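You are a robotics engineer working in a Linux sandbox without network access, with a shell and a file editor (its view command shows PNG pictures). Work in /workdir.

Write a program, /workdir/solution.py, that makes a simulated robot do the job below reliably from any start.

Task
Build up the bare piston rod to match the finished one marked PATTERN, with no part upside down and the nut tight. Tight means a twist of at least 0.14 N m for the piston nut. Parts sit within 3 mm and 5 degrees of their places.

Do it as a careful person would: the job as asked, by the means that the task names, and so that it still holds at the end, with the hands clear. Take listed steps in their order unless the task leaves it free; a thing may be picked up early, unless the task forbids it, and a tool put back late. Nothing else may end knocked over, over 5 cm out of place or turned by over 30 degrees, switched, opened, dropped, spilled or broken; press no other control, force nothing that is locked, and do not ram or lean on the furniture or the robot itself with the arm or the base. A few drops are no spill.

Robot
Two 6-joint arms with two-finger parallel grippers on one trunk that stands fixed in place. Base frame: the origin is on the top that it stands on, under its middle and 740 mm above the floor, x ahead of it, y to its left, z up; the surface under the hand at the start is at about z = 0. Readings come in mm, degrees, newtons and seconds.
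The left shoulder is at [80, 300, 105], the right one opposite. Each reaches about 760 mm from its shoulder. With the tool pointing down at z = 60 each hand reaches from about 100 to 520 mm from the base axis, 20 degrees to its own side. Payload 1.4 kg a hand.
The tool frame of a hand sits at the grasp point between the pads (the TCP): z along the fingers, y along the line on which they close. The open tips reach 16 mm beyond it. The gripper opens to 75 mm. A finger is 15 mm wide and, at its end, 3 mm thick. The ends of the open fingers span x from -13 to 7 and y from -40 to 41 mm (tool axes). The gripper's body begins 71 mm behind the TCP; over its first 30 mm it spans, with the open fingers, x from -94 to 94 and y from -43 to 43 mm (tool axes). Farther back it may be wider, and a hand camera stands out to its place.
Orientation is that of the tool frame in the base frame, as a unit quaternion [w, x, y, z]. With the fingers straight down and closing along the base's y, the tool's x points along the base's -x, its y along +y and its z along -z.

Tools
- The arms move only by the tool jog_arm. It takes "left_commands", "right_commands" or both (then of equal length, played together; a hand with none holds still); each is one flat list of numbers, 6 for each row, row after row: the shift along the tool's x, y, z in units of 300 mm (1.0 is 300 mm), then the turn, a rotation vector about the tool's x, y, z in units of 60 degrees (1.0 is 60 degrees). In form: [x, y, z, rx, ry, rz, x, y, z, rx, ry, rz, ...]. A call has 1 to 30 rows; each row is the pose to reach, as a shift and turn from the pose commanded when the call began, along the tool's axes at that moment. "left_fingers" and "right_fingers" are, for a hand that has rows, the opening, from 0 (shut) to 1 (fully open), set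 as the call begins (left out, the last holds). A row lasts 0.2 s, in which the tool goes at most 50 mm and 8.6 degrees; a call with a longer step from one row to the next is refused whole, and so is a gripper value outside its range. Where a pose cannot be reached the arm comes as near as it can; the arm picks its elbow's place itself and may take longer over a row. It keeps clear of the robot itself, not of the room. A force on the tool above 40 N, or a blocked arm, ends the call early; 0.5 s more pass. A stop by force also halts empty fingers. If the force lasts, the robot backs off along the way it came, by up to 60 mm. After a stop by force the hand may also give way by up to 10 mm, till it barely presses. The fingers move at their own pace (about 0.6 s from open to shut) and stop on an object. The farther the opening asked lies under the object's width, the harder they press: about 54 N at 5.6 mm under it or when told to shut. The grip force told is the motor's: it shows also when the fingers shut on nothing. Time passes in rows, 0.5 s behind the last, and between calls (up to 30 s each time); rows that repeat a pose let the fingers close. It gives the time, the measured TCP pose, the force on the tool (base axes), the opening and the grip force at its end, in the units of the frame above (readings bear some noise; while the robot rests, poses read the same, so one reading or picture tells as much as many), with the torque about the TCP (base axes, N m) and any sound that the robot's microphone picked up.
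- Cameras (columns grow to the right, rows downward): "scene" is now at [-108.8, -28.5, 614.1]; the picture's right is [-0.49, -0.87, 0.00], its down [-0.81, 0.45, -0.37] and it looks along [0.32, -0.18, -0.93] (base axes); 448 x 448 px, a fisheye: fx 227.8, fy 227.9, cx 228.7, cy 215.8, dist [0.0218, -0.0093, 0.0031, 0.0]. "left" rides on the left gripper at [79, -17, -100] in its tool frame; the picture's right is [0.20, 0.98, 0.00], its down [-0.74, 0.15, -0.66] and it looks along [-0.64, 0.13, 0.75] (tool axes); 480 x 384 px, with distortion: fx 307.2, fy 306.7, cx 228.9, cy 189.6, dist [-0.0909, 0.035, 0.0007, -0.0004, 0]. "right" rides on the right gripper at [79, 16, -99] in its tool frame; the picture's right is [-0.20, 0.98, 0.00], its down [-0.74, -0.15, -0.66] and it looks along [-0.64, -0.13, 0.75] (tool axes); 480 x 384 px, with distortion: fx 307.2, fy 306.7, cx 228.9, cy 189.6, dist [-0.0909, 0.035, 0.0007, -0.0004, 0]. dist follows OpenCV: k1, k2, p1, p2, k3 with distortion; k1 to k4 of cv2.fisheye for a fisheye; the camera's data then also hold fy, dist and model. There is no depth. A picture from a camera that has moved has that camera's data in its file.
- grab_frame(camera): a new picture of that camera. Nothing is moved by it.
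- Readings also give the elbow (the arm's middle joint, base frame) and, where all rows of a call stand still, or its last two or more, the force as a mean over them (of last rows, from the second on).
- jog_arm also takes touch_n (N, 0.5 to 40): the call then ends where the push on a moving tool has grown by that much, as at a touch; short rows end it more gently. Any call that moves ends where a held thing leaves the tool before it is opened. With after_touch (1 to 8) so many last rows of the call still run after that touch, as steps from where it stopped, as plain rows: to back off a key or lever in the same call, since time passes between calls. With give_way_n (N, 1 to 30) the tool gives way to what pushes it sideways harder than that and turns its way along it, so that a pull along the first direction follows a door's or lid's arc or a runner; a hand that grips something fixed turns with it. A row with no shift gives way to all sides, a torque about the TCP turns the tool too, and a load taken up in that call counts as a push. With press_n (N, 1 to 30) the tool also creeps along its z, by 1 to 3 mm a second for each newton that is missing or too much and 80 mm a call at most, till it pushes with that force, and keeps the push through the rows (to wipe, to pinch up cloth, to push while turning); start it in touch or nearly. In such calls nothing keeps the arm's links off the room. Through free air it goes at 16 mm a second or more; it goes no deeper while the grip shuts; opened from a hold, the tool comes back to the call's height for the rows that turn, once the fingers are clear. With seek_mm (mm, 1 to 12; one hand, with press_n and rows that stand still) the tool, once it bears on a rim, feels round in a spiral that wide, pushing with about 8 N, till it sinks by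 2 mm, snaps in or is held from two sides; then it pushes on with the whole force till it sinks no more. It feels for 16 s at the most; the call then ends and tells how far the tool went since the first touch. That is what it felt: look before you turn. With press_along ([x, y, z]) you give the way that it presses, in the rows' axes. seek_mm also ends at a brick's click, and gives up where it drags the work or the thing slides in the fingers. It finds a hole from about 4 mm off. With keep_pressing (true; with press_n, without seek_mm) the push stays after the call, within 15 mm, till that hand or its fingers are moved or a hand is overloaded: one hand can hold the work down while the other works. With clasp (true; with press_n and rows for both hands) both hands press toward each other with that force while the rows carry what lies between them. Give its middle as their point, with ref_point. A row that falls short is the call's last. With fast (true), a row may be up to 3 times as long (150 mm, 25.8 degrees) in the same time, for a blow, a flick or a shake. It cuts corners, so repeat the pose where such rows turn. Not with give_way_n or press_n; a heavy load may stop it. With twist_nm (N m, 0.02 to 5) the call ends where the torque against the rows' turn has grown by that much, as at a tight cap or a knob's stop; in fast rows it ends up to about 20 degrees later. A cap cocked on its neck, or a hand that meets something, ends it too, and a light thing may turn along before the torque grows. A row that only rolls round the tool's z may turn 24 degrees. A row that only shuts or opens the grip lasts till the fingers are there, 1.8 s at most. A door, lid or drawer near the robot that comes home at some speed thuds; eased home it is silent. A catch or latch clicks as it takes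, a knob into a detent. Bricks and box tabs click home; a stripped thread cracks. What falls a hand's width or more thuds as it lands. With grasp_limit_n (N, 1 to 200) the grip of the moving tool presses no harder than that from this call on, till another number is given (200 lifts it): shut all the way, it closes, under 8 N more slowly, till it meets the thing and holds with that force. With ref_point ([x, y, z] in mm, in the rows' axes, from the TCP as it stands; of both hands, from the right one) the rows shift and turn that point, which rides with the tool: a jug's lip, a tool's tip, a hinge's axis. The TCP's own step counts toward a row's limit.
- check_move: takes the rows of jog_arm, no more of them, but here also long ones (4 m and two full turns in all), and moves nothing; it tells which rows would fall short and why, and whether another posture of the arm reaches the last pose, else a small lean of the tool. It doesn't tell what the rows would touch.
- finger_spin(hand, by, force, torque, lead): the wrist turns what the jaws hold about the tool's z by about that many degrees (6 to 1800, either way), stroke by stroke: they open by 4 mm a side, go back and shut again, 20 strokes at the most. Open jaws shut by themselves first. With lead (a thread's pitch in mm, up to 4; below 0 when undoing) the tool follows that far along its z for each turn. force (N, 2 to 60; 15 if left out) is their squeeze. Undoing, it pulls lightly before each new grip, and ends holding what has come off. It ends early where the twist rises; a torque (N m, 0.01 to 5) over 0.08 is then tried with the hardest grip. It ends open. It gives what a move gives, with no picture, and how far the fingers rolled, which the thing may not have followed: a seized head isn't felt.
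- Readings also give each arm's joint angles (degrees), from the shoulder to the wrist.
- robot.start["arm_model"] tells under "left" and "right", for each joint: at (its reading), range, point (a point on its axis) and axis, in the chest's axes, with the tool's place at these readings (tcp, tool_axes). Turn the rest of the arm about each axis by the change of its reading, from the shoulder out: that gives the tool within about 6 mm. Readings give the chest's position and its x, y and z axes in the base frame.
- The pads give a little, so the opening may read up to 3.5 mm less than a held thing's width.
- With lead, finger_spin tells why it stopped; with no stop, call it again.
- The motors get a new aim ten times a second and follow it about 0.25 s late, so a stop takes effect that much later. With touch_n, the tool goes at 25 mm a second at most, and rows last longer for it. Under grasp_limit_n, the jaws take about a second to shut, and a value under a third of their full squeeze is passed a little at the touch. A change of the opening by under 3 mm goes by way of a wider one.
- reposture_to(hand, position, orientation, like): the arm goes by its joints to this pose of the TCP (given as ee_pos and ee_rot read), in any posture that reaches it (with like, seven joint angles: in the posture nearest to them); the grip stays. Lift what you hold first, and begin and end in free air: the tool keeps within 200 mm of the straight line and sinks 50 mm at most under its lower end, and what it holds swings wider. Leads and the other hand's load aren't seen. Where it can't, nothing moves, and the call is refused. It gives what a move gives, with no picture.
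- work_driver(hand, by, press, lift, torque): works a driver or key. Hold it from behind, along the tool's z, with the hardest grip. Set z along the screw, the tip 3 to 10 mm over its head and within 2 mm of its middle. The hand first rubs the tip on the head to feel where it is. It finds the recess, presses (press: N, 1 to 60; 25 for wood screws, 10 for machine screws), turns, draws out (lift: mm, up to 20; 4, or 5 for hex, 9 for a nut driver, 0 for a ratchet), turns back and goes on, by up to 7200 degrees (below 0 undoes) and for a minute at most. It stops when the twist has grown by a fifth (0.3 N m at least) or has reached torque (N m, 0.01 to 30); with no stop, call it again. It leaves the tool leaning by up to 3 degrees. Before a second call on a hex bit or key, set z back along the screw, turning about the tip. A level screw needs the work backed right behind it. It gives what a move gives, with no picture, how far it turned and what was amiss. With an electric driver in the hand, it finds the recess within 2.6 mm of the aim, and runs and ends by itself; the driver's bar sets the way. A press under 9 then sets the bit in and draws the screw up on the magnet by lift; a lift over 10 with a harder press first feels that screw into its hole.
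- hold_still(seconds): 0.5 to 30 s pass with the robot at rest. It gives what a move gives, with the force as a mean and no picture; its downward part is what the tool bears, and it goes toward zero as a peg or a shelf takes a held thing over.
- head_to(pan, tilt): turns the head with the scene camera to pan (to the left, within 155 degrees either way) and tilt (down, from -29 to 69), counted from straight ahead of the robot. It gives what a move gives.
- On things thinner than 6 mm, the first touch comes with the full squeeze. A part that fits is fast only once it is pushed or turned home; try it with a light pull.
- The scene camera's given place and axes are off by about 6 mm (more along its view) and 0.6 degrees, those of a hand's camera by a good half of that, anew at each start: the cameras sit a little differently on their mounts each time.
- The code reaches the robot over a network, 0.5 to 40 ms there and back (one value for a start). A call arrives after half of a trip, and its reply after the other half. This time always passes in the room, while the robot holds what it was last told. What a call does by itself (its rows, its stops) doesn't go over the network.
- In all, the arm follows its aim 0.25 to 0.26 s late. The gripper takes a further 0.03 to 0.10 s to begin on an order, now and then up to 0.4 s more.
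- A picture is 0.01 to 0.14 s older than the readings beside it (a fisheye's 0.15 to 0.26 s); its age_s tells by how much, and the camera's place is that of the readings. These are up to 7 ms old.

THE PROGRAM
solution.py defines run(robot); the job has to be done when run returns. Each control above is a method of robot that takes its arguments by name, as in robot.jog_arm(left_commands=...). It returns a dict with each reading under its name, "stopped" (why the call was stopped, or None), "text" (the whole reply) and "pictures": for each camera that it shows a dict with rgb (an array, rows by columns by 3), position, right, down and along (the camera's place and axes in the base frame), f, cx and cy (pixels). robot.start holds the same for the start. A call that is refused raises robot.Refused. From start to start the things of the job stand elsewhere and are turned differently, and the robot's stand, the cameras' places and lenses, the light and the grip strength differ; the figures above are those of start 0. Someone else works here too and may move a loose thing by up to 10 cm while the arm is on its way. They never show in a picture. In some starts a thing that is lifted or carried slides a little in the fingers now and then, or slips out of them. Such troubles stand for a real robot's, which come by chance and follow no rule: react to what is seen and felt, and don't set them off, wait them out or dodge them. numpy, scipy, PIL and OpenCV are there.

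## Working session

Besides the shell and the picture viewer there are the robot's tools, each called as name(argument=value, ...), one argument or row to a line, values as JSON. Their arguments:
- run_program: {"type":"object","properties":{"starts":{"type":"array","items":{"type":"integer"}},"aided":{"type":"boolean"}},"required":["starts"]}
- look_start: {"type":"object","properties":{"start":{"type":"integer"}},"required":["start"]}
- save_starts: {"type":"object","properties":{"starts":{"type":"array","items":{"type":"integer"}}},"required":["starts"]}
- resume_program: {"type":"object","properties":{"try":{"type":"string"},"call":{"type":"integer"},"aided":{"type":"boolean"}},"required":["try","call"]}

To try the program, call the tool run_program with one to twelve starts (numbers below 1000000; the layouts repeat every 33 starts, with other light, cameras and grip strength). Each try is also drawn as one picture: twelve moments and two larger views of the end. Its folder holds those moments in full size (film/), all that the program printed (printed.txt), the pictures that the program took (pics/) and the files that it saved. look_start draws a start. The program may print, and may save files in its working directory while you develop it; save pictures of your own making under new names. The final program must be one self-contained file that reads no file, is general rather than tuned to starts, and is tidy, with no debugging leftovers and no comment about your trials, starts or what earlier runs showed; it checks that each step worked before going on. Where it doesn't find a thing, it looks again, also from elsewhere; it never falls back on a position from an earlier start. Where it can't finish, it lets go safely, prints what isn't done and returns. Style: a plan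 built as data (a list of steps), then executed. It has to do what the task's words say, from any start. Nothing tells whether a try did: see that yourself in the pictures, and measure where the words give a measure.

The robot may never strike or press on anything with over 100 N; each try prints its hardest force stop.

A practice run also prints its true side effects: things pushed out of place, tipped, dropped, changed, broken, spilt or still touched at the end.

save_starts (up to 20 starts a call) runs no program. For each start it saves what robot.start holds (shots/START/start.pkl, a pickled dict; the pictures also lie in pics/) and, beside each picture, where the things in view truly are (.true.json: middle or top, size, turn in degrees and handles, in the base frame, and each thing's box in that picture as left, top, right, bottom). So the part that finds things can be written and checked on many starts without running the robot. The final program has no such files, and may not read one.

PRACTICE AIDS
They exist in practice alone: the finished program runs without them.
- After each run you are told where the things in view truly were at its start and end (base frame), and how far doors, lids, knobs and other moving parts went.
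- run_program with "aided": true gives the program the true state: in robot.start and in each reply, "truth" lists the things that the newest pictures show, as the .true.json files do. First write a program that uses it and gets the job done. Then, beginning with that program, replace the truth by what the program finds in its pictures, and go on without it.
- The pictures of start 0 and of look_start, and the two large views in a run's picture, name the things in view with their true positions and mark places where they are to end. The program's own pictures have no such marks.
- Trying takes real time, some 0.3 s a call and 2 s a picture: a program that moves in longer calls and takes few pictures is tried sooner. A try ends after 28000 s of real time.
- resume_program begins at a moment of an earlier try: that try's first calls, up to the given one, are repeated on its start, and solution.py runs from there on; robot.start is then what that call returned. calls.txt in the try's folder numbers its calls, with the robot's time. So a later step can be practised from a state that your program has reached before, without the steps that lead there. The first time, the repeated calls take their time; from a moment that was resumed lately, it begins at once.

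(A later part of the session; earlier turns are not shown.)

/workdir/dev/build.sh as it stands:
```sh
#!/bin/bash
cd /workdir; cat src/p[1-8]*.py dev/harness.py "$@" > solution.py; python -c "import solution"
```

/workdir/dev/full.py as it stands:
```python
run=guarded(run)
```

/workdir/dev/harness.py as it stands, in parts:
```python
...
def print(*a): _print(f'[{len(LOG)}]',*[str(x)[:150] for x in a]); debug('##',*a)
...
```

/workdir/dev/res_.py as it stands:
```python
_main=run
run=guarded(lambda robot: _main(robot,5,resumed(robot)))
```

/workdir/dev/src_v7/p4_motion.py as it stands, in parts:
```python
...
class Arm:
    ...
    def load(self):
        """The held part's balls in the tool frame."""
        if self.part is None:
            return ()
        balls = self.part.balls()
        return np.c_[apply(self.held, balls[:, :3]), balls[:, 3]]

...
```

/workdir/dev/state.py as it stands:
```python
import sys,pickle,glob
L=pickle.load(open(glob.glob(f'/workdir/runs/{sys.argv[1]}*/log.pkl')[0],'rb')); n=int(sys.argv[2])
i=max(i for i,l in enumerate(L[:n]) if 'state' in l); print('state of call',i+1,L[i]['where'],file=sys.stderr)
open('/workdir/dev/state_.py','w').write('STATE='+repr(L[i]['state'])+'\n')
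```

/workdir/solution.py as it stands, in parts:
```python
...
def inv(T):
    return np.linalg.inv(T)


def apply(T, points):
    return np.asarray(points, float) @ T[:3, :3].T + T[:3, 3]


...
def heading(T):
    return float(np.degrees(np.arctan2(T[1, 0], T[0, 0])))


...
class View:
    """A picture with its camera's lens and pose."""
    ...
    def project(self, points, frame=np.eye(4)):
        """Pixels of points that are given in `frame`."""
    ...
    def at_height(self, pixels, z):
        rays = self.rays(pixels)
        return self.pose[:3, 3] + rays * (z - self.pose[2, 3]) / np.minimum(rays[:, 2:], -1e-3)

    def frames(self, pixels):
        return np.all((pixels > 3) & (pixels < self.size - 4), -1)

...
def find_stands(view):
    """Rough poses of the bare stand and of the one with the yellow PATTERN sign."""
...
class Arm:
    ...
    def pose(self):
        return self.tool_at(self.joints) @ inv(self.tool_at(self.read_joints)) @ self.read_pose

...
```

run_program(
  starts=[124,125,126,127,128,129,130,131,139,150,151,153],
)

```text
start 124: the program ran to its end; ended at 679 s after 390 calls; force stops 0; side effects: none; picture: runs/030_start124/film.png
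truly, at the start (base frame, mm): cylinder gland middle [149.0, 82.0, 18.0], turned -102.0 degrees; stop tube middle [383.0, -59.0, 15.0], turned 6.0 degrees; banded piston middle [148.0, -37.0, 13.0], turned -83.0 degrees; cushion ring middle [316.0, 236.0, 6.0], turned 143.0 degrees; piston nut middle [234.0, -165.0, 9.0], turned -51.0 degrees
truly, at the end (base frame, mm): cylinder gland middle [280.0, -25.0, 70.0], turned 77.0 degrees; stop tube middle [280.0, -25.0, 103.0], turned 154.0 degrees; banded piston middle [280.0, -25.0, 155.0], turned -47.0 degrees; cushion ring middle [280.0, -25.0, 174.0], turned 89.0 degrees; piston nut middle [280.0, -25.0, 189.0], turned -69.0 degrees
put the stop tube on the rod: the right arm was stopped on its way: stopped in row 13 (right hand): the held thing left the tool; the commanded pose is now the measured one
put the piston on the rod: the right arm was stopped on its way: stopped in row 28 (right hand): the held thing left the tool; the commanded pose is now the measured one
Done.

start 125: the program ran to its end; ended at 725 s after 444 calls; force stops 0; side effects: none; picture: runs/030_start125/film.png
truly, at the start (base frame, mm): cylinder gland middle [221.0, 173.0, 18.0], turned -62.0 degrees; stop tube middle [418.0, -44.0, 15.0], turned -44.0 degrees; banded piston middle [398.0, 132.0, 13.0], turned 178.0 degrees; cushion ring middle [250.0, 64.0, 6.0], turned 125.0 degrees; piston nut middle [276.0, -200.0, 9.0], turned -101.0 degrees
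truly, at the end (base frame, mm): cylinder gland middle [330.0, 25.0, 70.0], turned 45.0 degrees; stop tube middle [330.0, 25.0, 103.0], turned 71.0 degrees; banded piston middle [330.0, 25.0, 155.0], turned -79.0 degrees; cushion ring middle [330.0, 25.0, 174.0], turned -17.0 degrees; piston nut middle [330.0, 25.0, 189.0], turned 118.0 degrees
Done.

start 126: the program ran to its end; ended at 699 s after 440 calls; force stops 0; side effects: none; picture: runs/030_start126/film.png
truly, at the start (base frame, mm): cylinder gland middle [283.0, 23.0, 18.0], turned -92.0 degrees; stop tube middle [325.0, -79.0, 15.0], turned 49.0 degrees; banded piston middle [269.0, -369.0, 13.0], turned 166.0 degrees; cushion ring middle [430.0, 100.0, 6.0], turned 93.0 degrees
truly, at the end (base frame, mm): cylinder gland middle [330.0, -175.0, 70.0], turned 33.0 degrees; stop tube middle [330.0, -175.0, 103.0], turned 58.0 degrees; banded piston middle [330.0, -175.0, 155.0], turned 100.0 degrees; piston nut middle [330.0, -175.0, 189.0], turned -20.0 degrees
put the stop tube on the rod: the stop tube is not where it was
put the nut on the rod: the nut is not where it was
Done.

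start 127: the program ran to its end; ended at 771 s after 520 calls; force stops 0; side effects: none; picture: runs/030_start127/film.png
truly, at the start (base frame, mm): cylinder gland middle [423.0, 203.0, 18.0], turned -66.0 degrees; stop tube middle [361.0, -161.0, 15.0], turned -145.0 degrees; banded piston middle [202.0, -110.0, 13.0], turned -105.0 degrees; cushion ring middle [497.0, 227.0, 6.0], turned -94.0 degrees; piston nut middle [278.0, -126.0, 9.0], turned -46.0 degrees
truly, at the end (base frame, mm): cylinder gland middle [380.0, 75.0, 70.0], turned 179.0 degrees; stop tube middle [380.0, 75.0, 103.0], turned -115.0 degrees; banded piston middle [380.0, 75.0, 155.0], turned -35.0 degrees; cushion ring middle [380.0, 75.0, 174.0], turned -102.0 degrees; piston nut middle [380.0, 75.0, 189.0], turned -25.0 degrees
put the piston on the rod: the left arm was stopped: stopped in row 12 (left hand): the held thing left the tool; the commanded pose is now the measured one
put the cushion ring on the rod: the left arm was stopped: stopped in row 12 (left hand): the held thing left the tool; the commanded pose is now the measured one
put the nut on the rod: the nut does not go onto the rod
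put the nut on the rod: the nut does not go onto the rod
Done.

start 128: the program ran to its end; ended at 2059 s after 810 calls; force stops 0; side effects: none; picture: runs/030_start128/film.png
truly, at the start (base frame, mm): cylinder gland middle [290.0, 208.0, 18.0], turned -81.0 degrees; stop tube middle [243.0, 49.0, 15.0], turned -101.0 degrees; banded piston middle [349.0, -197.0, 13.0], turned -79.0 degrees
truly, at the end (base frame, mm): cylinder gland middle [330.0, 25.0, 70.0], turned -24.0 degrees; stop tube middle [330.0, 25.0, 103.0], turned -90.0 degrees; banded piston middle [330.0, 25.0, 155.0], turned -178.0 degrees
put the cushion ring on the rod: the right arm was stopped on its way: stopped in row 23 (right hand): the held thing left the tool; the commanded pose is now the measured one
put the cushion ring on the rod: the right arm was stopped on its way: stopped in row 16 (right hand): the held thing left the tool; the commanded pose is now the measured one
put the cushion ring on the rod: not found: cushion ring
put the cushion ring on the rod: not found: cushion ring
put the cushion ring on the rod: not found: cushion ring
Not done: put the cushion ring on the rod; put the nut on the rod; screw the nut tight; compare the rod with the PATTERN

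start 129: the program ran to its end; ended at 678 s after 449 calls; force stops 0; side effects: none; picture: runs/030_start129/film.png
truly, at the start (base frame, mm): cylinder gland middle [96.0, 120.0, 18.0], turned -62.0 degrees; stop tube middle [405.0, -28.0, 15.0], turned 122.0 degrees; banded piston middle [217.0, -297.0, 13.0], turned -94.0 degrees; cushion ring middle [243.0, 101.0, 6.0], turned 164.0 degrees; piston nut middle [136.0, 28.0, 9.0], turned -98.0 degrees
truly, at the end (base frame, mm): cylinder gland middle [230.0, -25.0, 70.0], turned -176.0 degrees; stop tube middle [230.0, -25.0, 103.0], turned 119.0 degrees; banded piston middle [230.0, -25.0, 155.0], turned 141.0 degrees; cushion ring middle [230.0, -25.0, 174.0], turned 152.0 degrees; piston nut middle [230.0, -25.0, 189.0], turned -118.0 degrees
put the piston on the rod: the piston is not where it was
Done.

start 130: the program ran to its end; ended at 688 s after 454 calls; force stops 0; side effects: none; picture: runs/030_start130/film.png
truly, at the start (base frame, mm): cylinder gland middle [169.0, 161.0, 18.0], turned -77.0 degrees; stop tube middle [150.0, 67.0, 15.0], turned 98.0 degrees; banded piston middle [313.0, 99.0, 13.0], turned 66.0 degrees; cushion ring middle [94.0, 39.0, 6.0], turned 21.0 degrees; piston nut middle [379.0, -272.0, 9.0], turned -20.0 degrees
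truly, at the end (base frame, mm): cylinder gland middle [230.0, -25.0, 70.0], turned -58.0 degrees; stop tube middle [230.0, -25.0, 103.0], turned 111.0 degrees; banded piston middle [230.0, -25.0, 155.0], turned 54.0 degrees; cushion ring middle [230.0, -25.0, 174.0], turned 52.0 degrees; piston nut middle [230.0, -25.0, 189.0], turned 74.0 degrees
put the nut on the rod: the nut is not where it was
put the nut on the rod: the nut is not where it was
Done.

start 131: the program ran to its end; ended at 800 s after 527 calls; force stops 1, the hardest at 47 N; side effects: none; picture: runs/030_start131/film.png
truly, at the start (base frame, mm): cylinder gland middle [198.0, 20.0, 18.0], turned -114.0 degrees; stop tube middle [127.0, -136.0, 15.0], turned -159.0 degrees; banded piston middle [346.0, -46.0, 13.0], turned 41.0 degrees; cushion ring middle [321.0, 54.0, 6.0], turned 137.0 degrees; piston nut middle [399.0, -292.0, 9.0], turned 55.0 degrees
truly, at the end (base frame, mm): cylinder gland middle [230.0, -175.0, 70.0], turned 57.0 degrees; stop tube middle [230.0, -175.0, 103.0], turned -16.0 degrees; banded piston middle [230.0, -175.0, 155.0], turned 62.0 degrees; cushion ring middle [230.0, -175.0, 174.0], turned 161.0 degrees; piston nut middle [230.0, -175.0, 189.0], turned 131.0 degrees
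put the gland on the rod: the gland has left the fingers
put the piston on the rod: the right arm was stopped on its way: stopped in row 9 (right hand): the held thing left the tool; the commanded pose is now the measured one
put the nut on the rod: the nut does not go onto the rod
Done.

start 139: the program ran to its end; ended at 708 s after 423 calls; force stops 0; side effects: none; picture: runs/030_start139/film.png
truly, at the start (base frame, mm): cylinder gland middle [273.0, 181.0, 18.0], turned -69.0 degrees; stop tube middle [287.0, -209.0, 15.0], turned 2.0 degrees; banded piston middle [315.0, -29.0, 13.0], turned 149.0 degrees; cushion ring middle [276.0, 54.0, 6.0], turned -119.0 degrees
truly, at the end (base frame, mm): cylinder gland middle [380.0, 75.0, 70.0], turned -36.0 degrees; stop tube middle [380.0, 75.0, 103.0], turned 33.0 degrees; banded piston middle [380.0, 75.0, 155.0], turned 24.0 degrees; cushion ring middle [380.0, 75.0, 174.0], turned 127.0 degrees; piston nut middle [380.0, 75.0, 189.0], turned 144.0 degrees
put the nut on the rod: the left hand fell short by 194 mm
put the nut on the rod: the nut does not go onto the rod
put the nut on the rod: the nut does not go onto the rod
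put the nut on the rod: the nut does not go onto the rod
Done.

start 150: the program ran to its end; ended at 1105 s after 629 calls; force stops 0; side effects: none; picture: runs/030_start150/film.png
truly, at the start (base frame, mm): cylinder gland middle [246.0, 2.0, 18.0], turned -92.0 degrees; stop tube middle [158.0, -523.0, 15.0], turned -110.0 degrees; banded piston middle [143.0, -128.0, 13.0], turned -169.0 degrees; cushion ring middle [360.0, -100.0, 6.0], turned -148.0 degrees
truly, at the end (base frame, mm): cylinder gland middle [280.0, -175.0, 70.0], turned 67.0 degrees; stop tube middle [280.0, -175.0, 103.0], turned -3.0 degrees; banded piston middle [280.0, -175.0, 155.0], turned 73.0 degrees; cushion ring middle [280.0, -175.0, 174.0], turned -114.0 degrees; piston nut middle [280.0, -175.0, 189.0], turned -6.0 degrees
put the piston on the rod: the right arm was stopped on its way: stopped in row 9 (right hand): the held thing left the tool; the commanded pose is now the measured one
put the piston on the rod: the piston is not where it was
put the piston on the rod: the right arm was stopped: stopped in row 12 (right hand): the held thing left the tool; the commanded pose is now the measured one
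put the piston on the rod: the right arm was stopped on its way: stopped in row 9 (right hand): the held thing left the tool; the commanded pose is now the measured one
put the nut on the rod: the nut is not where it was
put the nut on the rod: the right arm was stopped on its way: stopped in row 20 (right hand): the held thing left the tool; the commanded pose is now the measured one
put the nut on the rod: the right arm was stopped on its way: stopped in row 9 (right hand): the held thing left the tool; the commanded pose is now the measured one
put the nut on the rod: the right arm was stopped on its way: stopped in row 14 (right hand): the held thing left the tool; the commanded pose is now the measured one
put the nut on the rod: the right arm was stopped on its way: stopped in row 9 (right hand): the held thing left the tool; the commanded pose is now the measured one
Done.

start 151: the program ran to its end; ended at 935 s after 576 calls; force stops 0; side effects: none; picture: runs/030_start151/film.png
truly, at the start (base frame, mm): cylinder gland middle [291.0, 24.0, 18.0], turned -97.0 degrees; stop tube middle [429.0, -157.0, 15.0], turned 64.0 degrees; banded piston middle [359.0, -482.0, 13.0], turned -132.0 degrees; cushion ring middle [172.0, -47.0, 6.0], turned 21.0 degrees
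truly, at the end (base frame, mm): cylinder gland middle [280.0, -175.0, 70.0], turned 71.0 degrees; stop tube middle [280.0, -175.0, 103.0], turned 104.0 degrees; banded piston middle [280.0, -175.0, 155.0], turned -43.0 degrees; cushion ring middle [280.0, -175.0, 174.0], turned -140.0 degrees; piston nut middle [280.0, -175.0, 189.0], turned -132.0 degrees
put the gland on the rod: the gland is not where it was
put the gland on the rod: the gland is not where it was
put the gland on the rod: the left arm was stopped on its way: stopped in row 13 (left hand): the held thing left the tool; the commanded pose is now the measured one
put the gland on the rod: the left arm was stopped on its way: stopped in row 8 (left hand): the held thing left the tool; the commanded pose is now the measured one
put the gland on the rod: the left arm was stopped on its way: stopped in row 8 (left hand): the held thing left the tool; the commanded pose is now the measured one
put the gland on the rod: the left arm was stopped on its way: stopped in row 23 (left hand): the held thing left the tool; the commanded pose is now the measured one
put the cushion ring on the rod: the right arm was stopped: stopped in row 12 (right hand): the held thing left the tool; the commanded pose is now the measured one
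put the cushion ring on the rod: the right arm was stopped: stopped in row 9 (right hand): the held thing left the tool; the commanded pose is now the measured one
put the nut on the rod: the right arm was stopped on its way: stopped in row 14 (right hand): the held thing left the tool; the commanded pose is now the measured one
Done.

start 153: the program ran to its end; ended at 854 s after 501 calls; force stops 0; side effects: none; picture: runs/030_start153/film.png
truly, at the start (base frame, mm): cylinder gland middle [142.0, 9.0, 18.0], turned -123.0 degrees; stop tube middle [332.0, -28.0, 15.0], turned 56.0 degrees; banded piston middle [219.0, -473.0, 13.0], turned 18.0 degrees; cushion ring middle [343.0, -202.0, 6.0], turned -149.0 degrees; piston nut middle [167.0, -106.0, 9.0], turned -69.0 degrees
truly, at the end (base frame, mm): cylinder gland middle [280.0, -125.0, 70.0], turned -124.0 degrees; stop tube middle [280.0, -125.0, 103.0], turned 47.0 degrees; banded piston middle [280.0, -125.0, 155.0], turned 112.0 degrees; cushion ring middle [280.0, -125.0, 174.0], turned 101.0 degrees; piston nut middle [280.0, -125.0, 189.0], turned -129.0 degrees
put the gland on the rod: the right arm was stopped on its way: stopped in row 20 (right hand): the held thing left the tool; the commanded pose is now the measured one
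put the gland on the rod: the right arm was stopped on its way: stopped in row 7 (right hand): the held thing left the tool; the commanded pose is now the measured one
put the nut on the rod: the right arm was stopped on its way: stopped in row 14 (right hand): the held thing left the tool; the commanded pose is now the measured one
Done.
```

```bash
cd /workdir; md5sum solution.py dev/final_v3.py; ls runs/030_start128 runs/030_start128/film; ls runs/030_start128/pics | wc -l; grep -n "left the tool\|thud\|sound" runs/030_start128/calls.txt | cut -c1-260 | head; echo; head -5 runs/030_start128/calls.txt | cut -c1-260
```

```text
7cf4a84e4d6b8133db9e0518e7299f55  solution.py
7cf4a84e4d6b8133db9e0518e7299f55  dev/final_v3.py
runs/030_start128:
calls.txt
film
film.png
pics
printed.txt
solution.py

runs/030_start128/film:
00_0s.png
01_51s.png
02_114s.png
03_198s.png
04_324s.png
05_471s.png
06_734s.png
07_922s.png
08_1127s.png
09_1398s.png
10_1725s.png
11_2059s.png
592

1 1.2 s head_to
2 1.2 s grab_frame
3 4.7 s jog_arm
4 7.4 s jog_arm
5 7.5 s grab_frame
```

View /workdir/runs/030_start128/film.png

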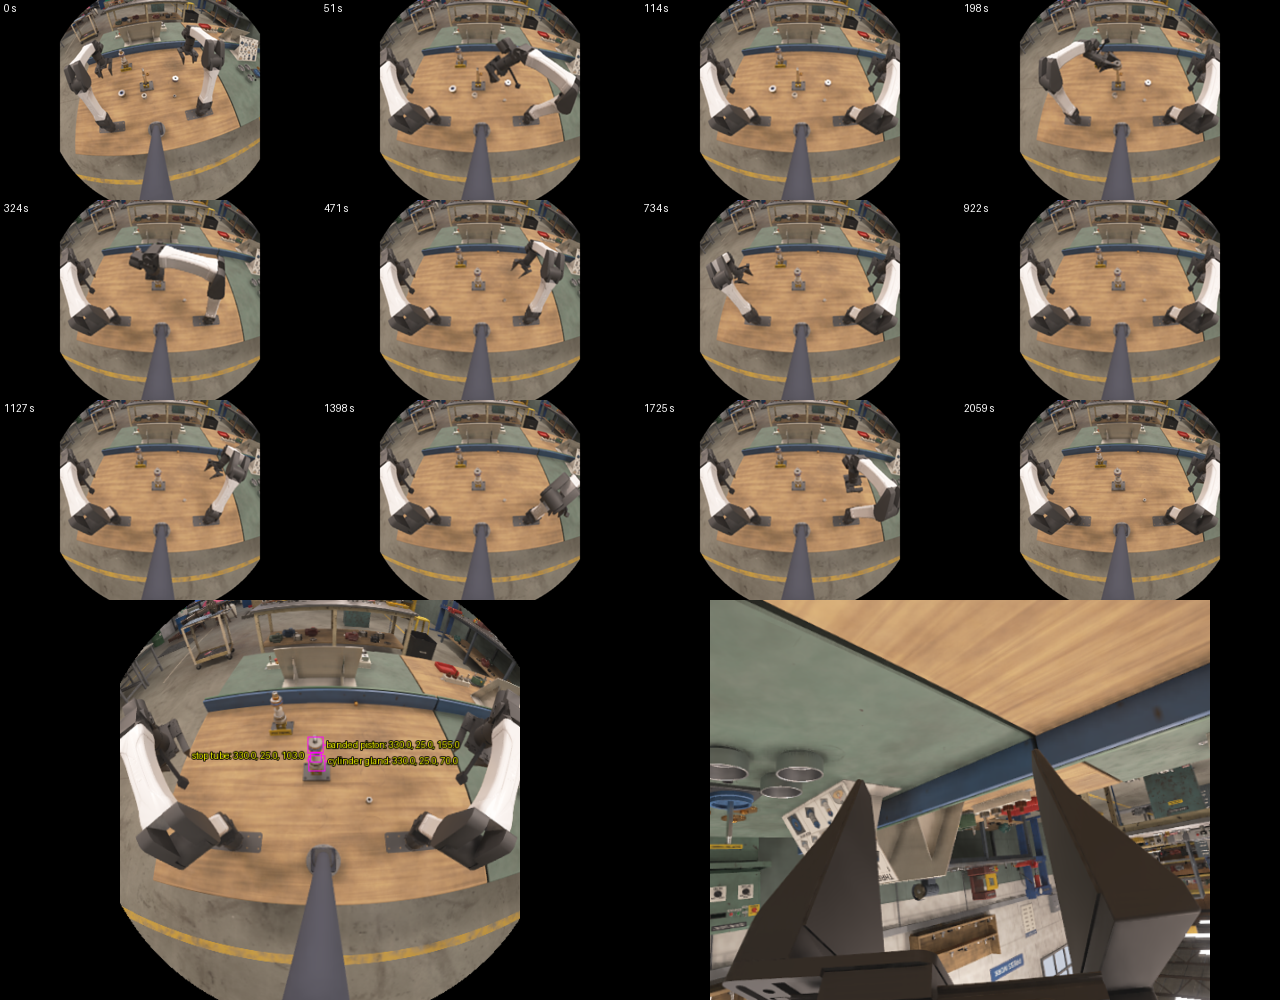

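View /workdir/runs/030_start126/film.png

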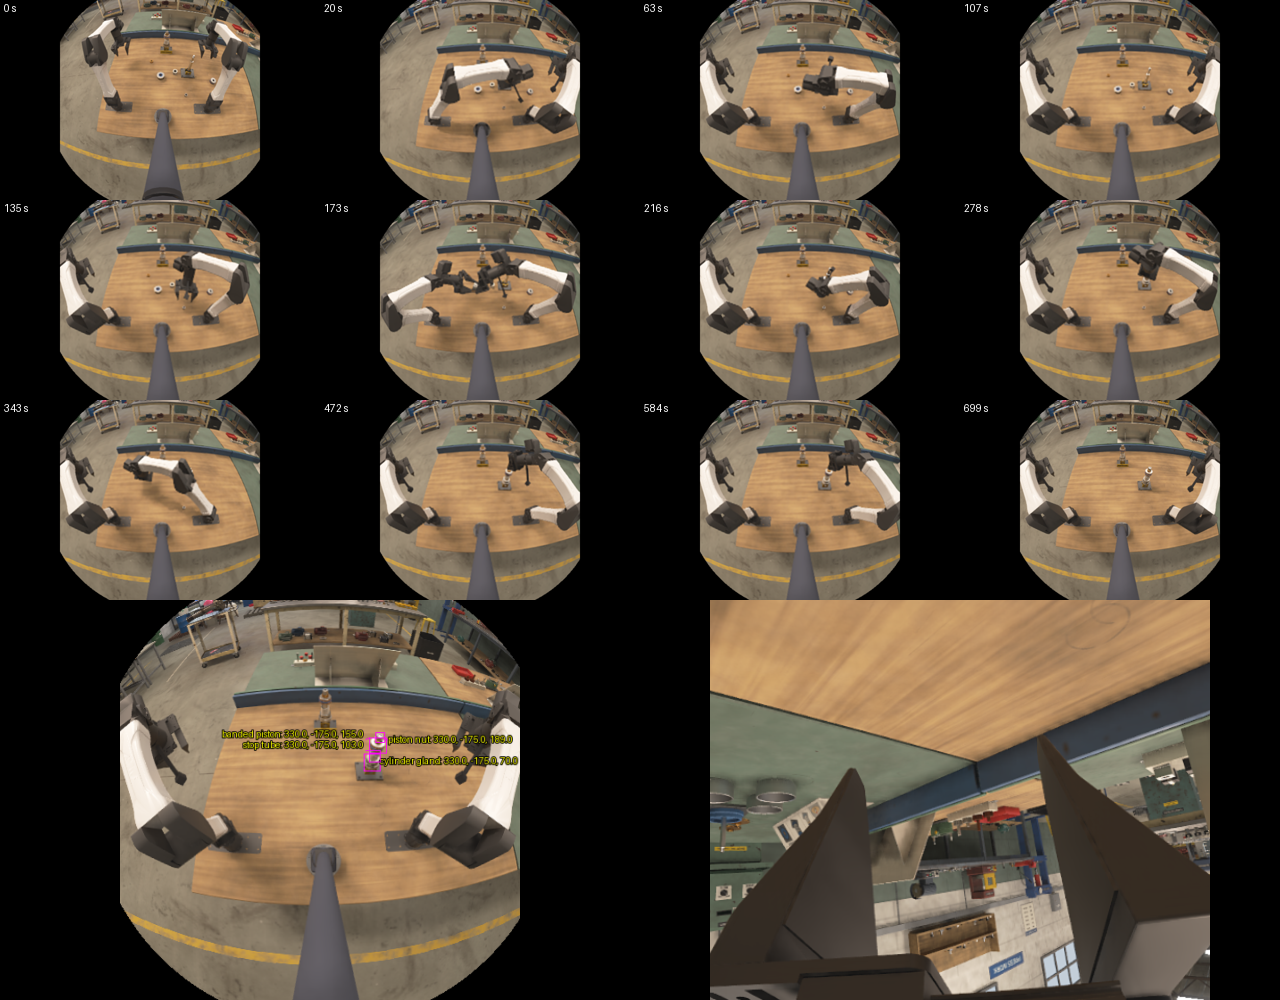

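```bash
cd /workdir && ls runs/030_start126/pics | tail -8; ls runs/030_start128/pics | grep scene | grep png; python - <<'EOF'
import cv2,glob,numpy as np,json
f=sorted(glob.glob('runs/030_start128/pics/*scene.png'))[-1]
a=cv2.imread(f); j=json.load(open(f[:-4]+'.json')); print(f,j)
a=cv2.resize(a[80:240,140:340],None,fx=3.2,fy=3.2,interpolation=cv2.INTER_CUBIC)
g=sorted(glob.glob('runs/030_start126/pics/*.png'))[-1]; print(g)
b=cv2.imread(g); b=cv2.resize(b,(640,512),interpolation=cv2.INTER_CUBIC)
cv2.imwrite('dev/m.png',np.hstack([a,b]))
EOF
```

```text
275_right.json
275_right.png
279_right.json
279_right.png
482_right.json
482_right.png
484_right.json
484_right.png
000_scene.png
002_scene.png
053_scene.png
232_scene.png
259_scene.png
482_scene.png
679_scene.png
runs/030_start128/pics/679_scene.png {'position': [-92.9, -0.1, 621.1], 'right': [-0.0013, -1.0, 0.0], 'down': [-0.8826, 0.0012, -0.4702], 'along': [0.4702, -0.0006, -0.8826], 'f': 227.8, 'cx': 228.7, 'cy': 215.8, 'fy': 227.9, 'dist': [0.0218, -0.0093, 0.0031, 0.0], 'model': 'fisheye', 'age_s': 0.225}
runs/030_start126/pics/484_right.png
```

View /workdir/dev/m.png

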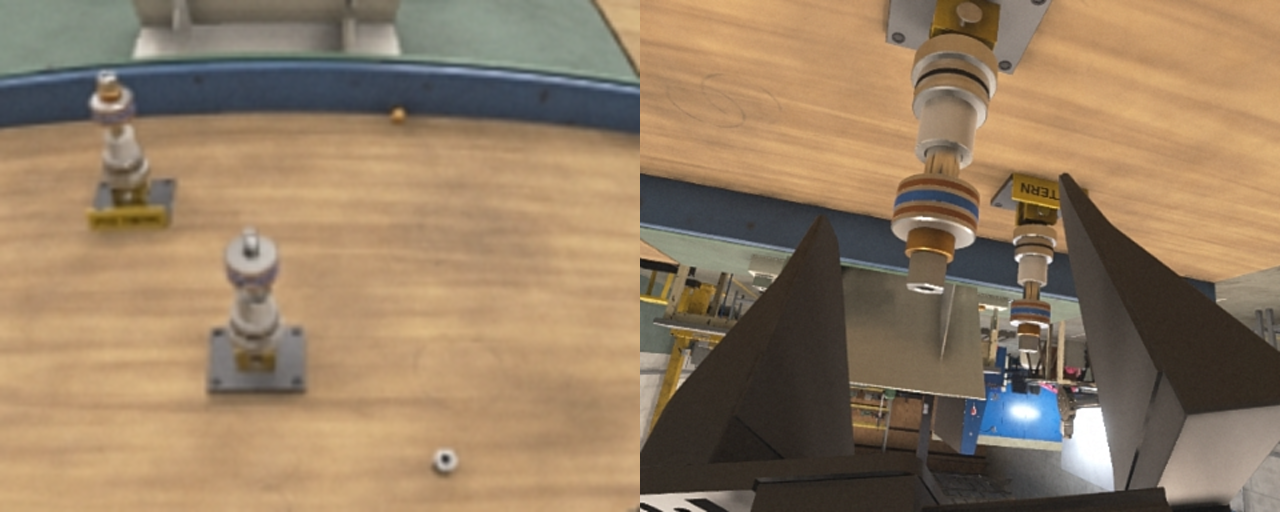

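```bash
cd /workdir && cat dev/logs.py | head -40; cat dev/res.sh; python - <<'EOF'
import sys; sys.path.insert(0,'/workdir')
import cv2,glob,numpy as np,json
from solution import *
np.set_printoptions(precision=1,suppress=True,linewidth=200)
def V(f):
    j=json.load(open(f[:-4]+'.json')); j['rgb']=cv2.imread(f)[...,::-1]; return View(j)
v=V('runs/030_start128/pics/679_scene.png')
p=v.at_height(np.array([[140+398/3.2,80+115/3.2]]),12)[0]; print('ring',p)
print('rail foot',v.at_height(np.array([[140+x/3.2,80+y/3.2] for x,y in ((200,114),(300,113),(450,117),(600,128))]),0))
st,pa=find_stands(V('runs/030_start128/pics/002_scene.png')); print(st[:3,3],pa[:3,3],heading(pa), apply(inv(pa),p))
rows=[]
for f in sorted(glob.glob('runs/030_start128/pics/*_[lr]*.png')):
    n=int(f.split('/')[-1][:3])
    if n<259: continue
    w=V(f); px=w.project(p)
    if w.frames(px) and apply(inv(w.pose),p)[2]>0: rows.append((round(np.linalg.norm(w.pose[:3,3]-p)),f,px))
for r in sorted(rows,key=lambda r:r[0])[:12]: print(r)
EOF
sed -n 225,262p runs/030_start128/calls.txt | cut -c1-200
```

```text
exec(open('/workdir/dev/fake.py').read())
P_={p.name:p for p in PARTS}
_c={}
def load(run):
    if run not in _c: _c[run]=pickle.load(open(glob.glob(f'/workdir/runs/{run}/log.pkl')[0],'rb'))
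    return _c[run]
def vw(l):
    v=View(l['pic'],l['tool']@l['mount']); hand=Shape(1)
    for body in [FINGER_HULL*[1,s,1]+[0,s*l['gap']/2,0] for s in(-1,1)]+[RACK_HULL]: v.cover(body,l['tool'],7); hand.hull(body)
    v.screens.append((hand,l['tool'])); return v
def room_of(l):
    d=l['state']; r=Room(np.array(d['stand']),np.array(d['pattern'])); r.loose={P_[n]:np.array(T) for n,T in d['loose'].items()}; r.seated=[P_[n] for n in d['seated']]; return r
def crop(v,items,c,half=60,scale=4,label=''):
    c=np.clip(np.round(c).astype(int),half,v.size-half); im=draw(v,items,scale,(c[0]-half,c[1]-half,c[0]+half,c[1]+half)).copy(); cv2.putText(im,label,(3,14),0,.5,(255,0,0)); return im
def px(v,shape,pose,screens=()):
    p=outline_in(v,shape,pose,screens)[1]; return p[v.frames(p)]
def truth(l,part): 
    t=[t for t in l['r'].get('truth',[]) if N[t['name']] is part]; return t[0] if t else None
def rig_at(run,n):
    """offline rig as it stood after call n"""
    L=load(run); rig=fake(1); d=[l for l in L[:n] if 'state' in l][-1]['state']
    rig.state=[l['r'] for l in L[:n] if l['r'] and 'clock' in l['r']][-1]; rig.room=room_of(dict(state=d))
    for s,a in rig.arms.items():
        e=d['arms'][s]; a.mount,a.offsets,a.part,a.held=np.array(e['mount']),np.array(e['offsets']),P_.get(e['part']),np.array(e['held'])
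    return rig
def debug(*a): print(*a)
#!/bin/bash
# res.sh RUN CALL FIRST_STEP
cd /workdir; python dev/state.py $1 $2; echo "_main=run
run=guarded(lambda robot: _main(robot,$3,resumed(robot)))" > dev/res_.py; dev/build.sh dev/state_.py dev/res_.py
ring [ 722.3 -156.    12. ]
rail foot [[ 738.5  114.4    0. ]
 [ 737.8  -23.4    0. ]
 [ 739.9 -233.2    0. ]
 [ 745.9 -464.3    0. ]]
[324.  30.   0.] [555. 183.   0.] 0.0 [ 167.3 -339.    12. ]
(247, 'runs/030_start128/pics/278_right.png', array([415.2,  37.2]))
(266, 'runs/030_start128/pics/299_right.png', array([346.6,  49.6]))
(288, 'runs/030_start128/pics/509_right.png', array([350.5,  70.6]))
(290, 'runs/030_start128/pics/699_right.png', array([377.2, 141.6]))
(306, 'runs/030_start128/pics/496_right.png', array([469.3, 179.3]))
(307, 'runs/030_start128/pics/511_right.png', array([437.7, 298. ]))
(335, 'runs/030_start128/pics/276_right.png', array([474.8, 339.2]))
(371, 'runs/030_start128/pics/697_right.png', array([456.9, 339.1]))
(456, 'runs/030_start128/pics/500_right.png', array([310.8, 367.9]))
225 423.9 s grab_frame
226 428.8 s jog_arm
227 428.8 s grab_frame
228 432.8 s jog_arm
229 432.8 s grab_frame
230 438.4 s jog_arm
231 439.6 s jog_arm
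232 443.2 s jog_arm
233 443.2 s grab_frame
234 446.9 s jog_arm
235 446.9 s grab_frame
236 450.1 s jog_arm
237 450.2 s grab_frame
238 453.9 s jog_arm
239 454.0 s grab_frame
240 458.2 s jog_arm
241 458.3 s grab_frame
242 461.9 s jog_arm
243 462.0 s grab_frame
244 467.5 s jog_arm
245 467.6 s grab_frame
246 471.1 s jog_arm
247 471.2 s grab_frame
248 479.2 s jog_arm
249 480.9 s jog_arm
250 480.9 s grab_frame
251 487.3 s jog_arm
252 487.3 s grab_frame
253 493.4 s jog_arm
254 497.0 s jog_arm
255 497.0 s grab_frame
256 502.3 s jog_arm
257 506.1 s jog_arm
258 506.1 s grab_frame
259 509.7 s jog_arm
260 509.8 s grab_frame
261 513.4 s jog_arm
262 513.5 s grab_frame
```

```bash
cd /workdir && for s in 131 139; do echo == $s; cat runs/030_start$s/printed.txt | cut -c1-200; grep -v "jog_arm$\|grab_frame$" runs/030_start$s/calls.txt | cut -c1-220 | head -40; done
```

```text
== 131
put the gland on the rod: the gland has left the fingers
put the piston on the rod: the right arm was stopped on its way: stopped in row 9 (right hand): the held thing left the tool; the commanded pose is now the measured one
put the nut on the rod: the nut does not go onto the rod
Done.
1 1.3 s head_to
61 120.0 s hold_still
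168 312.5 s hold_still
275 468.3 s hold_still
== 139
put the nut on the rod: the left hand fell short by 194 mm
put the nut on the rod: the nut does not go onto the rod
put the nut on the rod: the nut does not go onto the rod
put the nut on the rod: the nut does not go onto the rod
Done.
1 1.3 s head_to
217 384.5 s hold_still
233 406.3 s hold_still
248 421.4 s hold_still
269 440.8 s hold_still
```

```bash
cd /workdir && dev/build.sh dev/full.py && echo built
```

```text
built
```

run_program(
  starts=[139,131],
  aided=true,
)

```text
start 139: the program ran to its end; ended at 696 s after 446 calls; force stops 0; side effects: none; picture: runs/031_start139/film.png
truly, at the start (base frame, mm): cylinder gland middle [273.0, 181.0, 18.0], turned -69.0 degrees; stop tube middle [287.0, -209.0, 15.0], turned 2.0 degrees; banded piston middle [315.0, -29.0, 13.0], turned 149.0 degrees; cushion ring middle [276.0, 54.0, 6.0], turned -119.0 degrees
truly, at the end (base frame, mm): cylinder gland middle [380.0, 75.0, 70.0], turned -28.0 degrees; stop tube middle [380.0, 75.0, 103.0], turned 32.0 degrees; banded piston middle [380.0, 75.0, 155.0], turned 41.0 degrees; cushion ring middle [380.0, 75.0, 174.0], turned 128.0 degrees; piston nut middle [380.0, 75.0, 189.0], turned -121.0 degrees
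[446] Done.
[446] calls 446 real 1024

start 131: the program ran to its end; ended at 766 s after 509 calls; force stops 0; side effects: none; picture: runs/031_start131/film.png
truly, at the start (base frame, mm): cylinder gland middle [198.0, 20.0, 18.0], turned -114.0 degrees; stop tube middle [127.0, -136.0, 15.0], turned -159.0 degrees; banded piston middle [346.0, -46.0, 13.0], turned 41.0 degrees; cushion ring middle [321.0, 54.0, 6.0], turned 137.0 degrees; piston nut middle [399.0, -292.0, 9.0], turned 55.0 degrees
truly, at the end (base frame, mm): cylinder gland middle [230.0, -175.0, 70.0], turned -54.0 degrees; stop tube middle [230.0, -175.0, 103.0], turned 143.0 degrees; banded piston middle [230.0, -175.0, 155.0], turned 71.0 degrees; cushion ring middle [230.0, -175.0, 174.0], turned -6.0 degrees; piston nut middle [230.0, -175.0, 189.0], turned -48.0 degrees
[205] put the cushion ring on the rod: the right arm was stopped on its way: stopped in row 2 (right hand): the held thing left the tool; the commanded pose
[222] put the cushion ring on the rod: the cushion ring is not where it was
[227] put the cushion ring on the rod: the cushion ring is not where it was
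[509] Done.
[509] calls 509 real 1158
```

```bash
cd /workdir && cp dev/final_v3.py solution.py && for s in 139 131; do echo == $s; grep -nE "##|trouble" runs/031_start$s/debug.txt | cut -c1-260; done
```

```text
== 139
152:[446] ## Done.
153:[446] ## calls 446 real 1024
== 131
87:[205] ## put the cushion ring on the rod: the right arm was stopped on its way: stopped in row 2 (right hand): the held thing left the tool; the commanded pose is now the measured one
88:[205]    trouble Trouble [('gland', 230.0, -175.0, 70.0, 0), ('stop ', 230.0, -175.0, 103.0, 0), ('pisto', 230.0, -175.0, 155.0, 0), ('cushi', 321.0, 57.0, 6.0, 0), ('nut', 399.0, -292.0, 9.0, 0)] 
91:[222] ## put the cushion ring on the rod: the cushion ring is not where it was
92:[222]    trouble Trouble [('gland', 230.0, -175.0, 70.0, 0), ('stop ', 230.0, -175.0, 103.0, 0), ('pisto', 230.0, -175.0, 155.0, 0), ('cushi', 249.0, 52.0, 6.0, 0)] 
94:[227] ## put the cushion ring on the rod: the cushion ring is not where it was
95:[227]    trouble Trouble [('gland', 230.0, -175.0, 70.0, 0), ('stop ', 230.0, -175.0, 103.0, 0), ('pisto', 230.0, -175.0, 155.0, 0), ('cushi', 249.0, 52.0, 6.0, 0)] 
177:[509] ## Done.
178:[509] ## calls 509 real 1158
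```

```bash
cd /workdir && sed -n 200,222p runs/030_start139/calls.txt; python - <<'EOF'
import glob,json
for f in sorted(glob.glob('runs/030_start139/pics/*.json')):
    n=int(f.split('/')[-1][:3])
    if 198<n<226: j=json.load(open(f)); print(f[-16:],j['position'],j['along'],j['right'])
EOF
echo; sed -n 250,300p runs/030_start131/calls.txt | tr '\n' ';'; ls runs/030_start139/film runs/030_start131/film
cat > solution.py <<'EOF'
def run(robot):
    print(robot.start["text"][:1800])
EOF
```

```text
200 359.4 s jog_arm
201 360.4 s jog_arm
202 365.4 s jog_arm
203 365.4 s grab_frame
204 371.0 s jog_arm
205 371.0 s grab_frame
206 372.2 s jog_arm
207 373.8 s jog_arm
208 374.5 s jog_arm
209 374.5 s grab_frame
210 376.0 s jog_arm
211 376.7 s jog_arm
212 376.7 s grab_frame
213 377.6 s jog_arm
214 380.6 s jog_arm
215 380.6 s grab_frame
216 382.5 s jog_arm
217 384.5 s hold_still
218 385.2 s jog_arm
219 392.2 s jog_arm
220 394.5 s jog_arm
221 394.5 s grab_frame
222 396.5 s jog_arm
cs/205_left.json [217.0, 195.3, 247.5] [0.8134, -0.4978, -0.3009] [0.4309, 0.8632, -0.2633]
cs/207_left.json [261.0, 59.9, 227.0] [-0.0043, -0.1821, -0.9833] [0.4126, -0.896, 0.1641]
cs/210_left.json [261.5, 55.3, 175.8] [-0.0021, -0.1758, -0.9844] [0.4111, -0.8976, 0.1595]
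cs/215_left.json [261.8, 58.3, 155.3] [0.004, -0.1825, -0.9832] [0.411, -0.8961, 0.168]
cs/218_left.json [259.6, 57.4, 222.5] [0.0028, -0.1788, -0.9839] [0.411, -0.8968, 0.1642]
cs/221_left.json [388.6, 91.9, 350.5] [-0.0577, 0.128, -0.9901] [-0.9977, -0.0444, 0.0524]
cs/225_left.json [383.1, 56.7, 343.3] [-0.0427, 0.1277, -0.9909] [-0.9986, -0.0386, 0.038]

250 443.1 s jog_arm;251 443.9 s jog_arm;252 444.6 s jog_arm;253 444.7 s grab_frame;254 445.6 s jog_arm;255 448.6 s jog_arm;256 448.6 s grab_frame;257 453.4 s jog_arm;258 453.4 s grab_frame;259 455.4 s jog_arm;260 456.1 s jog_arm;261 456.8 s jog_arm;262 457.6 s jog_arm;263 458.3 s jog_arm;264 459.0 s jog_arm;265 459.8 s jog_arm;266 459.8 s grab_frame;267 461.1 s jog_arm;268 461.8 s jog_arm;269 462.5 s jog_arm;270 463.2 s jog_arm;271 464.0 s jog_arm;272 464.7 s jog_arm;273 464.7 s grab_frame;274 466.3 s jog_arm;275 468.3 s hold_still;276 469.1 s jog_arm;277 470.4 s jog_arm;278 471.6 s jog_arm;279 471.6 s grab_frame;280 473.6 s jog_arm;281 474.3 s jog_arm;282 475.1 s jog_arm;283 475.9 s jog_arm;284 476.7 s jog_arm;285 477.4 s jog_arm;286 477.4 s grab_frame;287 478.8 s jog_arm;288 479.5 s jog_arm;289 480.2 s jog_arm;290 481.0 s jog_arm;291 481.7 s jog_arm;292 483.0 s jog_arm;293 483.1 s grab_frame;294 484.5 s jog_arm;295 485.3 s jog_arm;296 486.7 s jog_arm;297 491.8 s jog_arm;298 491.9 s grab_frame;299 494.4 s jog_arm;300 494.4 s grab_frame;runs/030_start131/film:
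00_0s.png
01_32s.png
02_57s.png
03_98s.png
04_136s.png
05_196s.png
06_247s.png
07_339s.png
08_477s.png
09_622s.png
10_691s.png
11_800s.png

runs/030_start139/film:
00_0s.png
01_21s.png
02_65s.png
03_92s.png
04_117s.png
05_159s.png
06_225s.png
07_282s.png
08_349s.png
09_435s.png
10_611s.png
11_708s.png
```

resume_program(
  try="runs/030_start139",
  call=216,
)

```text
start 139: the program ran to its end; ended at 382 s after 0 calls; force stops 0; side effects: rod nut is still touched; picture: runs/032_start139/film.png
truly, at the start (base frame, mm): cylinder gland middle [273.0, 181.0, 18.0], turned -69.0 degrees; stop tube middle [287.0, -209.0, 15.0], turned 2.0 degrees; banded piston middle [315.0, -29.0, 13.0], turned 149.0 degrees; cushion ring middle [276.0, 54.0, 6.0], turned -119.0 degrees
truly, at the end (base frame, mm): cylinder gland middle [380.0, 75.0, 70.0], turned -36.0 degrees; stop tube middle [380.0, 75.0, 103.0], turned 33.0 degrees; banded piston middle [380.0, 75.0, 155.0], turned 24.0 degrees; cushion ring middle [380.0, 75.0, 174.0], turned 128.0 degrees
clock: 382.5
left_ee_pos: [428.6, -62.7, 124.5]
left_ee_rot: [-0.139, -0.468, 0.859, -0.152]
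left_force: [3.3, -3.2, -0.8]
left_torque: [-0.17, -0.15, 0.0]
left_finger_gap: 18.0
left_grasp_force: 57.2
left_joint angles: [32.9, 53.8, 0.0, 33.5, 84.5, 67.6, 91.7]
left_elbow: [255.9, 173.1, 261.0]
left hand out of reach, approached as far as the arm can: row 3 (row 3: joint 4 at its end (1 is at the shoulder); short by 29.0 mm and 3.0 degrees)
right_ee_pos: [233.0, -421.3, 251.2]
right_ee_rot: [0.297, 0.293, 0.905, -0.077]
right_force: [0.3, 0.2, 0.2]
right_torque: [-0.03, -0.03, -0.04]
right_finger_gap: 75.1
right_grasp_force: 0.0
right_joint angles: [-37.1, -28.6, 0.0, 100.0, 72.9, 87.3, -0.4]
right_elbow: [-24.9, -236.1, 336.9]
left joints allow a turn about the tool's z of: [0.0, -20.0]
chest position: [-0.1, 0.0, 104.9]
chest axes: [[1.0, 0.0, 0.0], [0.0, 1.0, 0.0], [0.0, 0.0, 1.0]]
head pan, tilt: [0.0, 62.1]
```

```bash
cd /workdir && cp dev/final_v3.py solution.py
```

```text
(no output)
```

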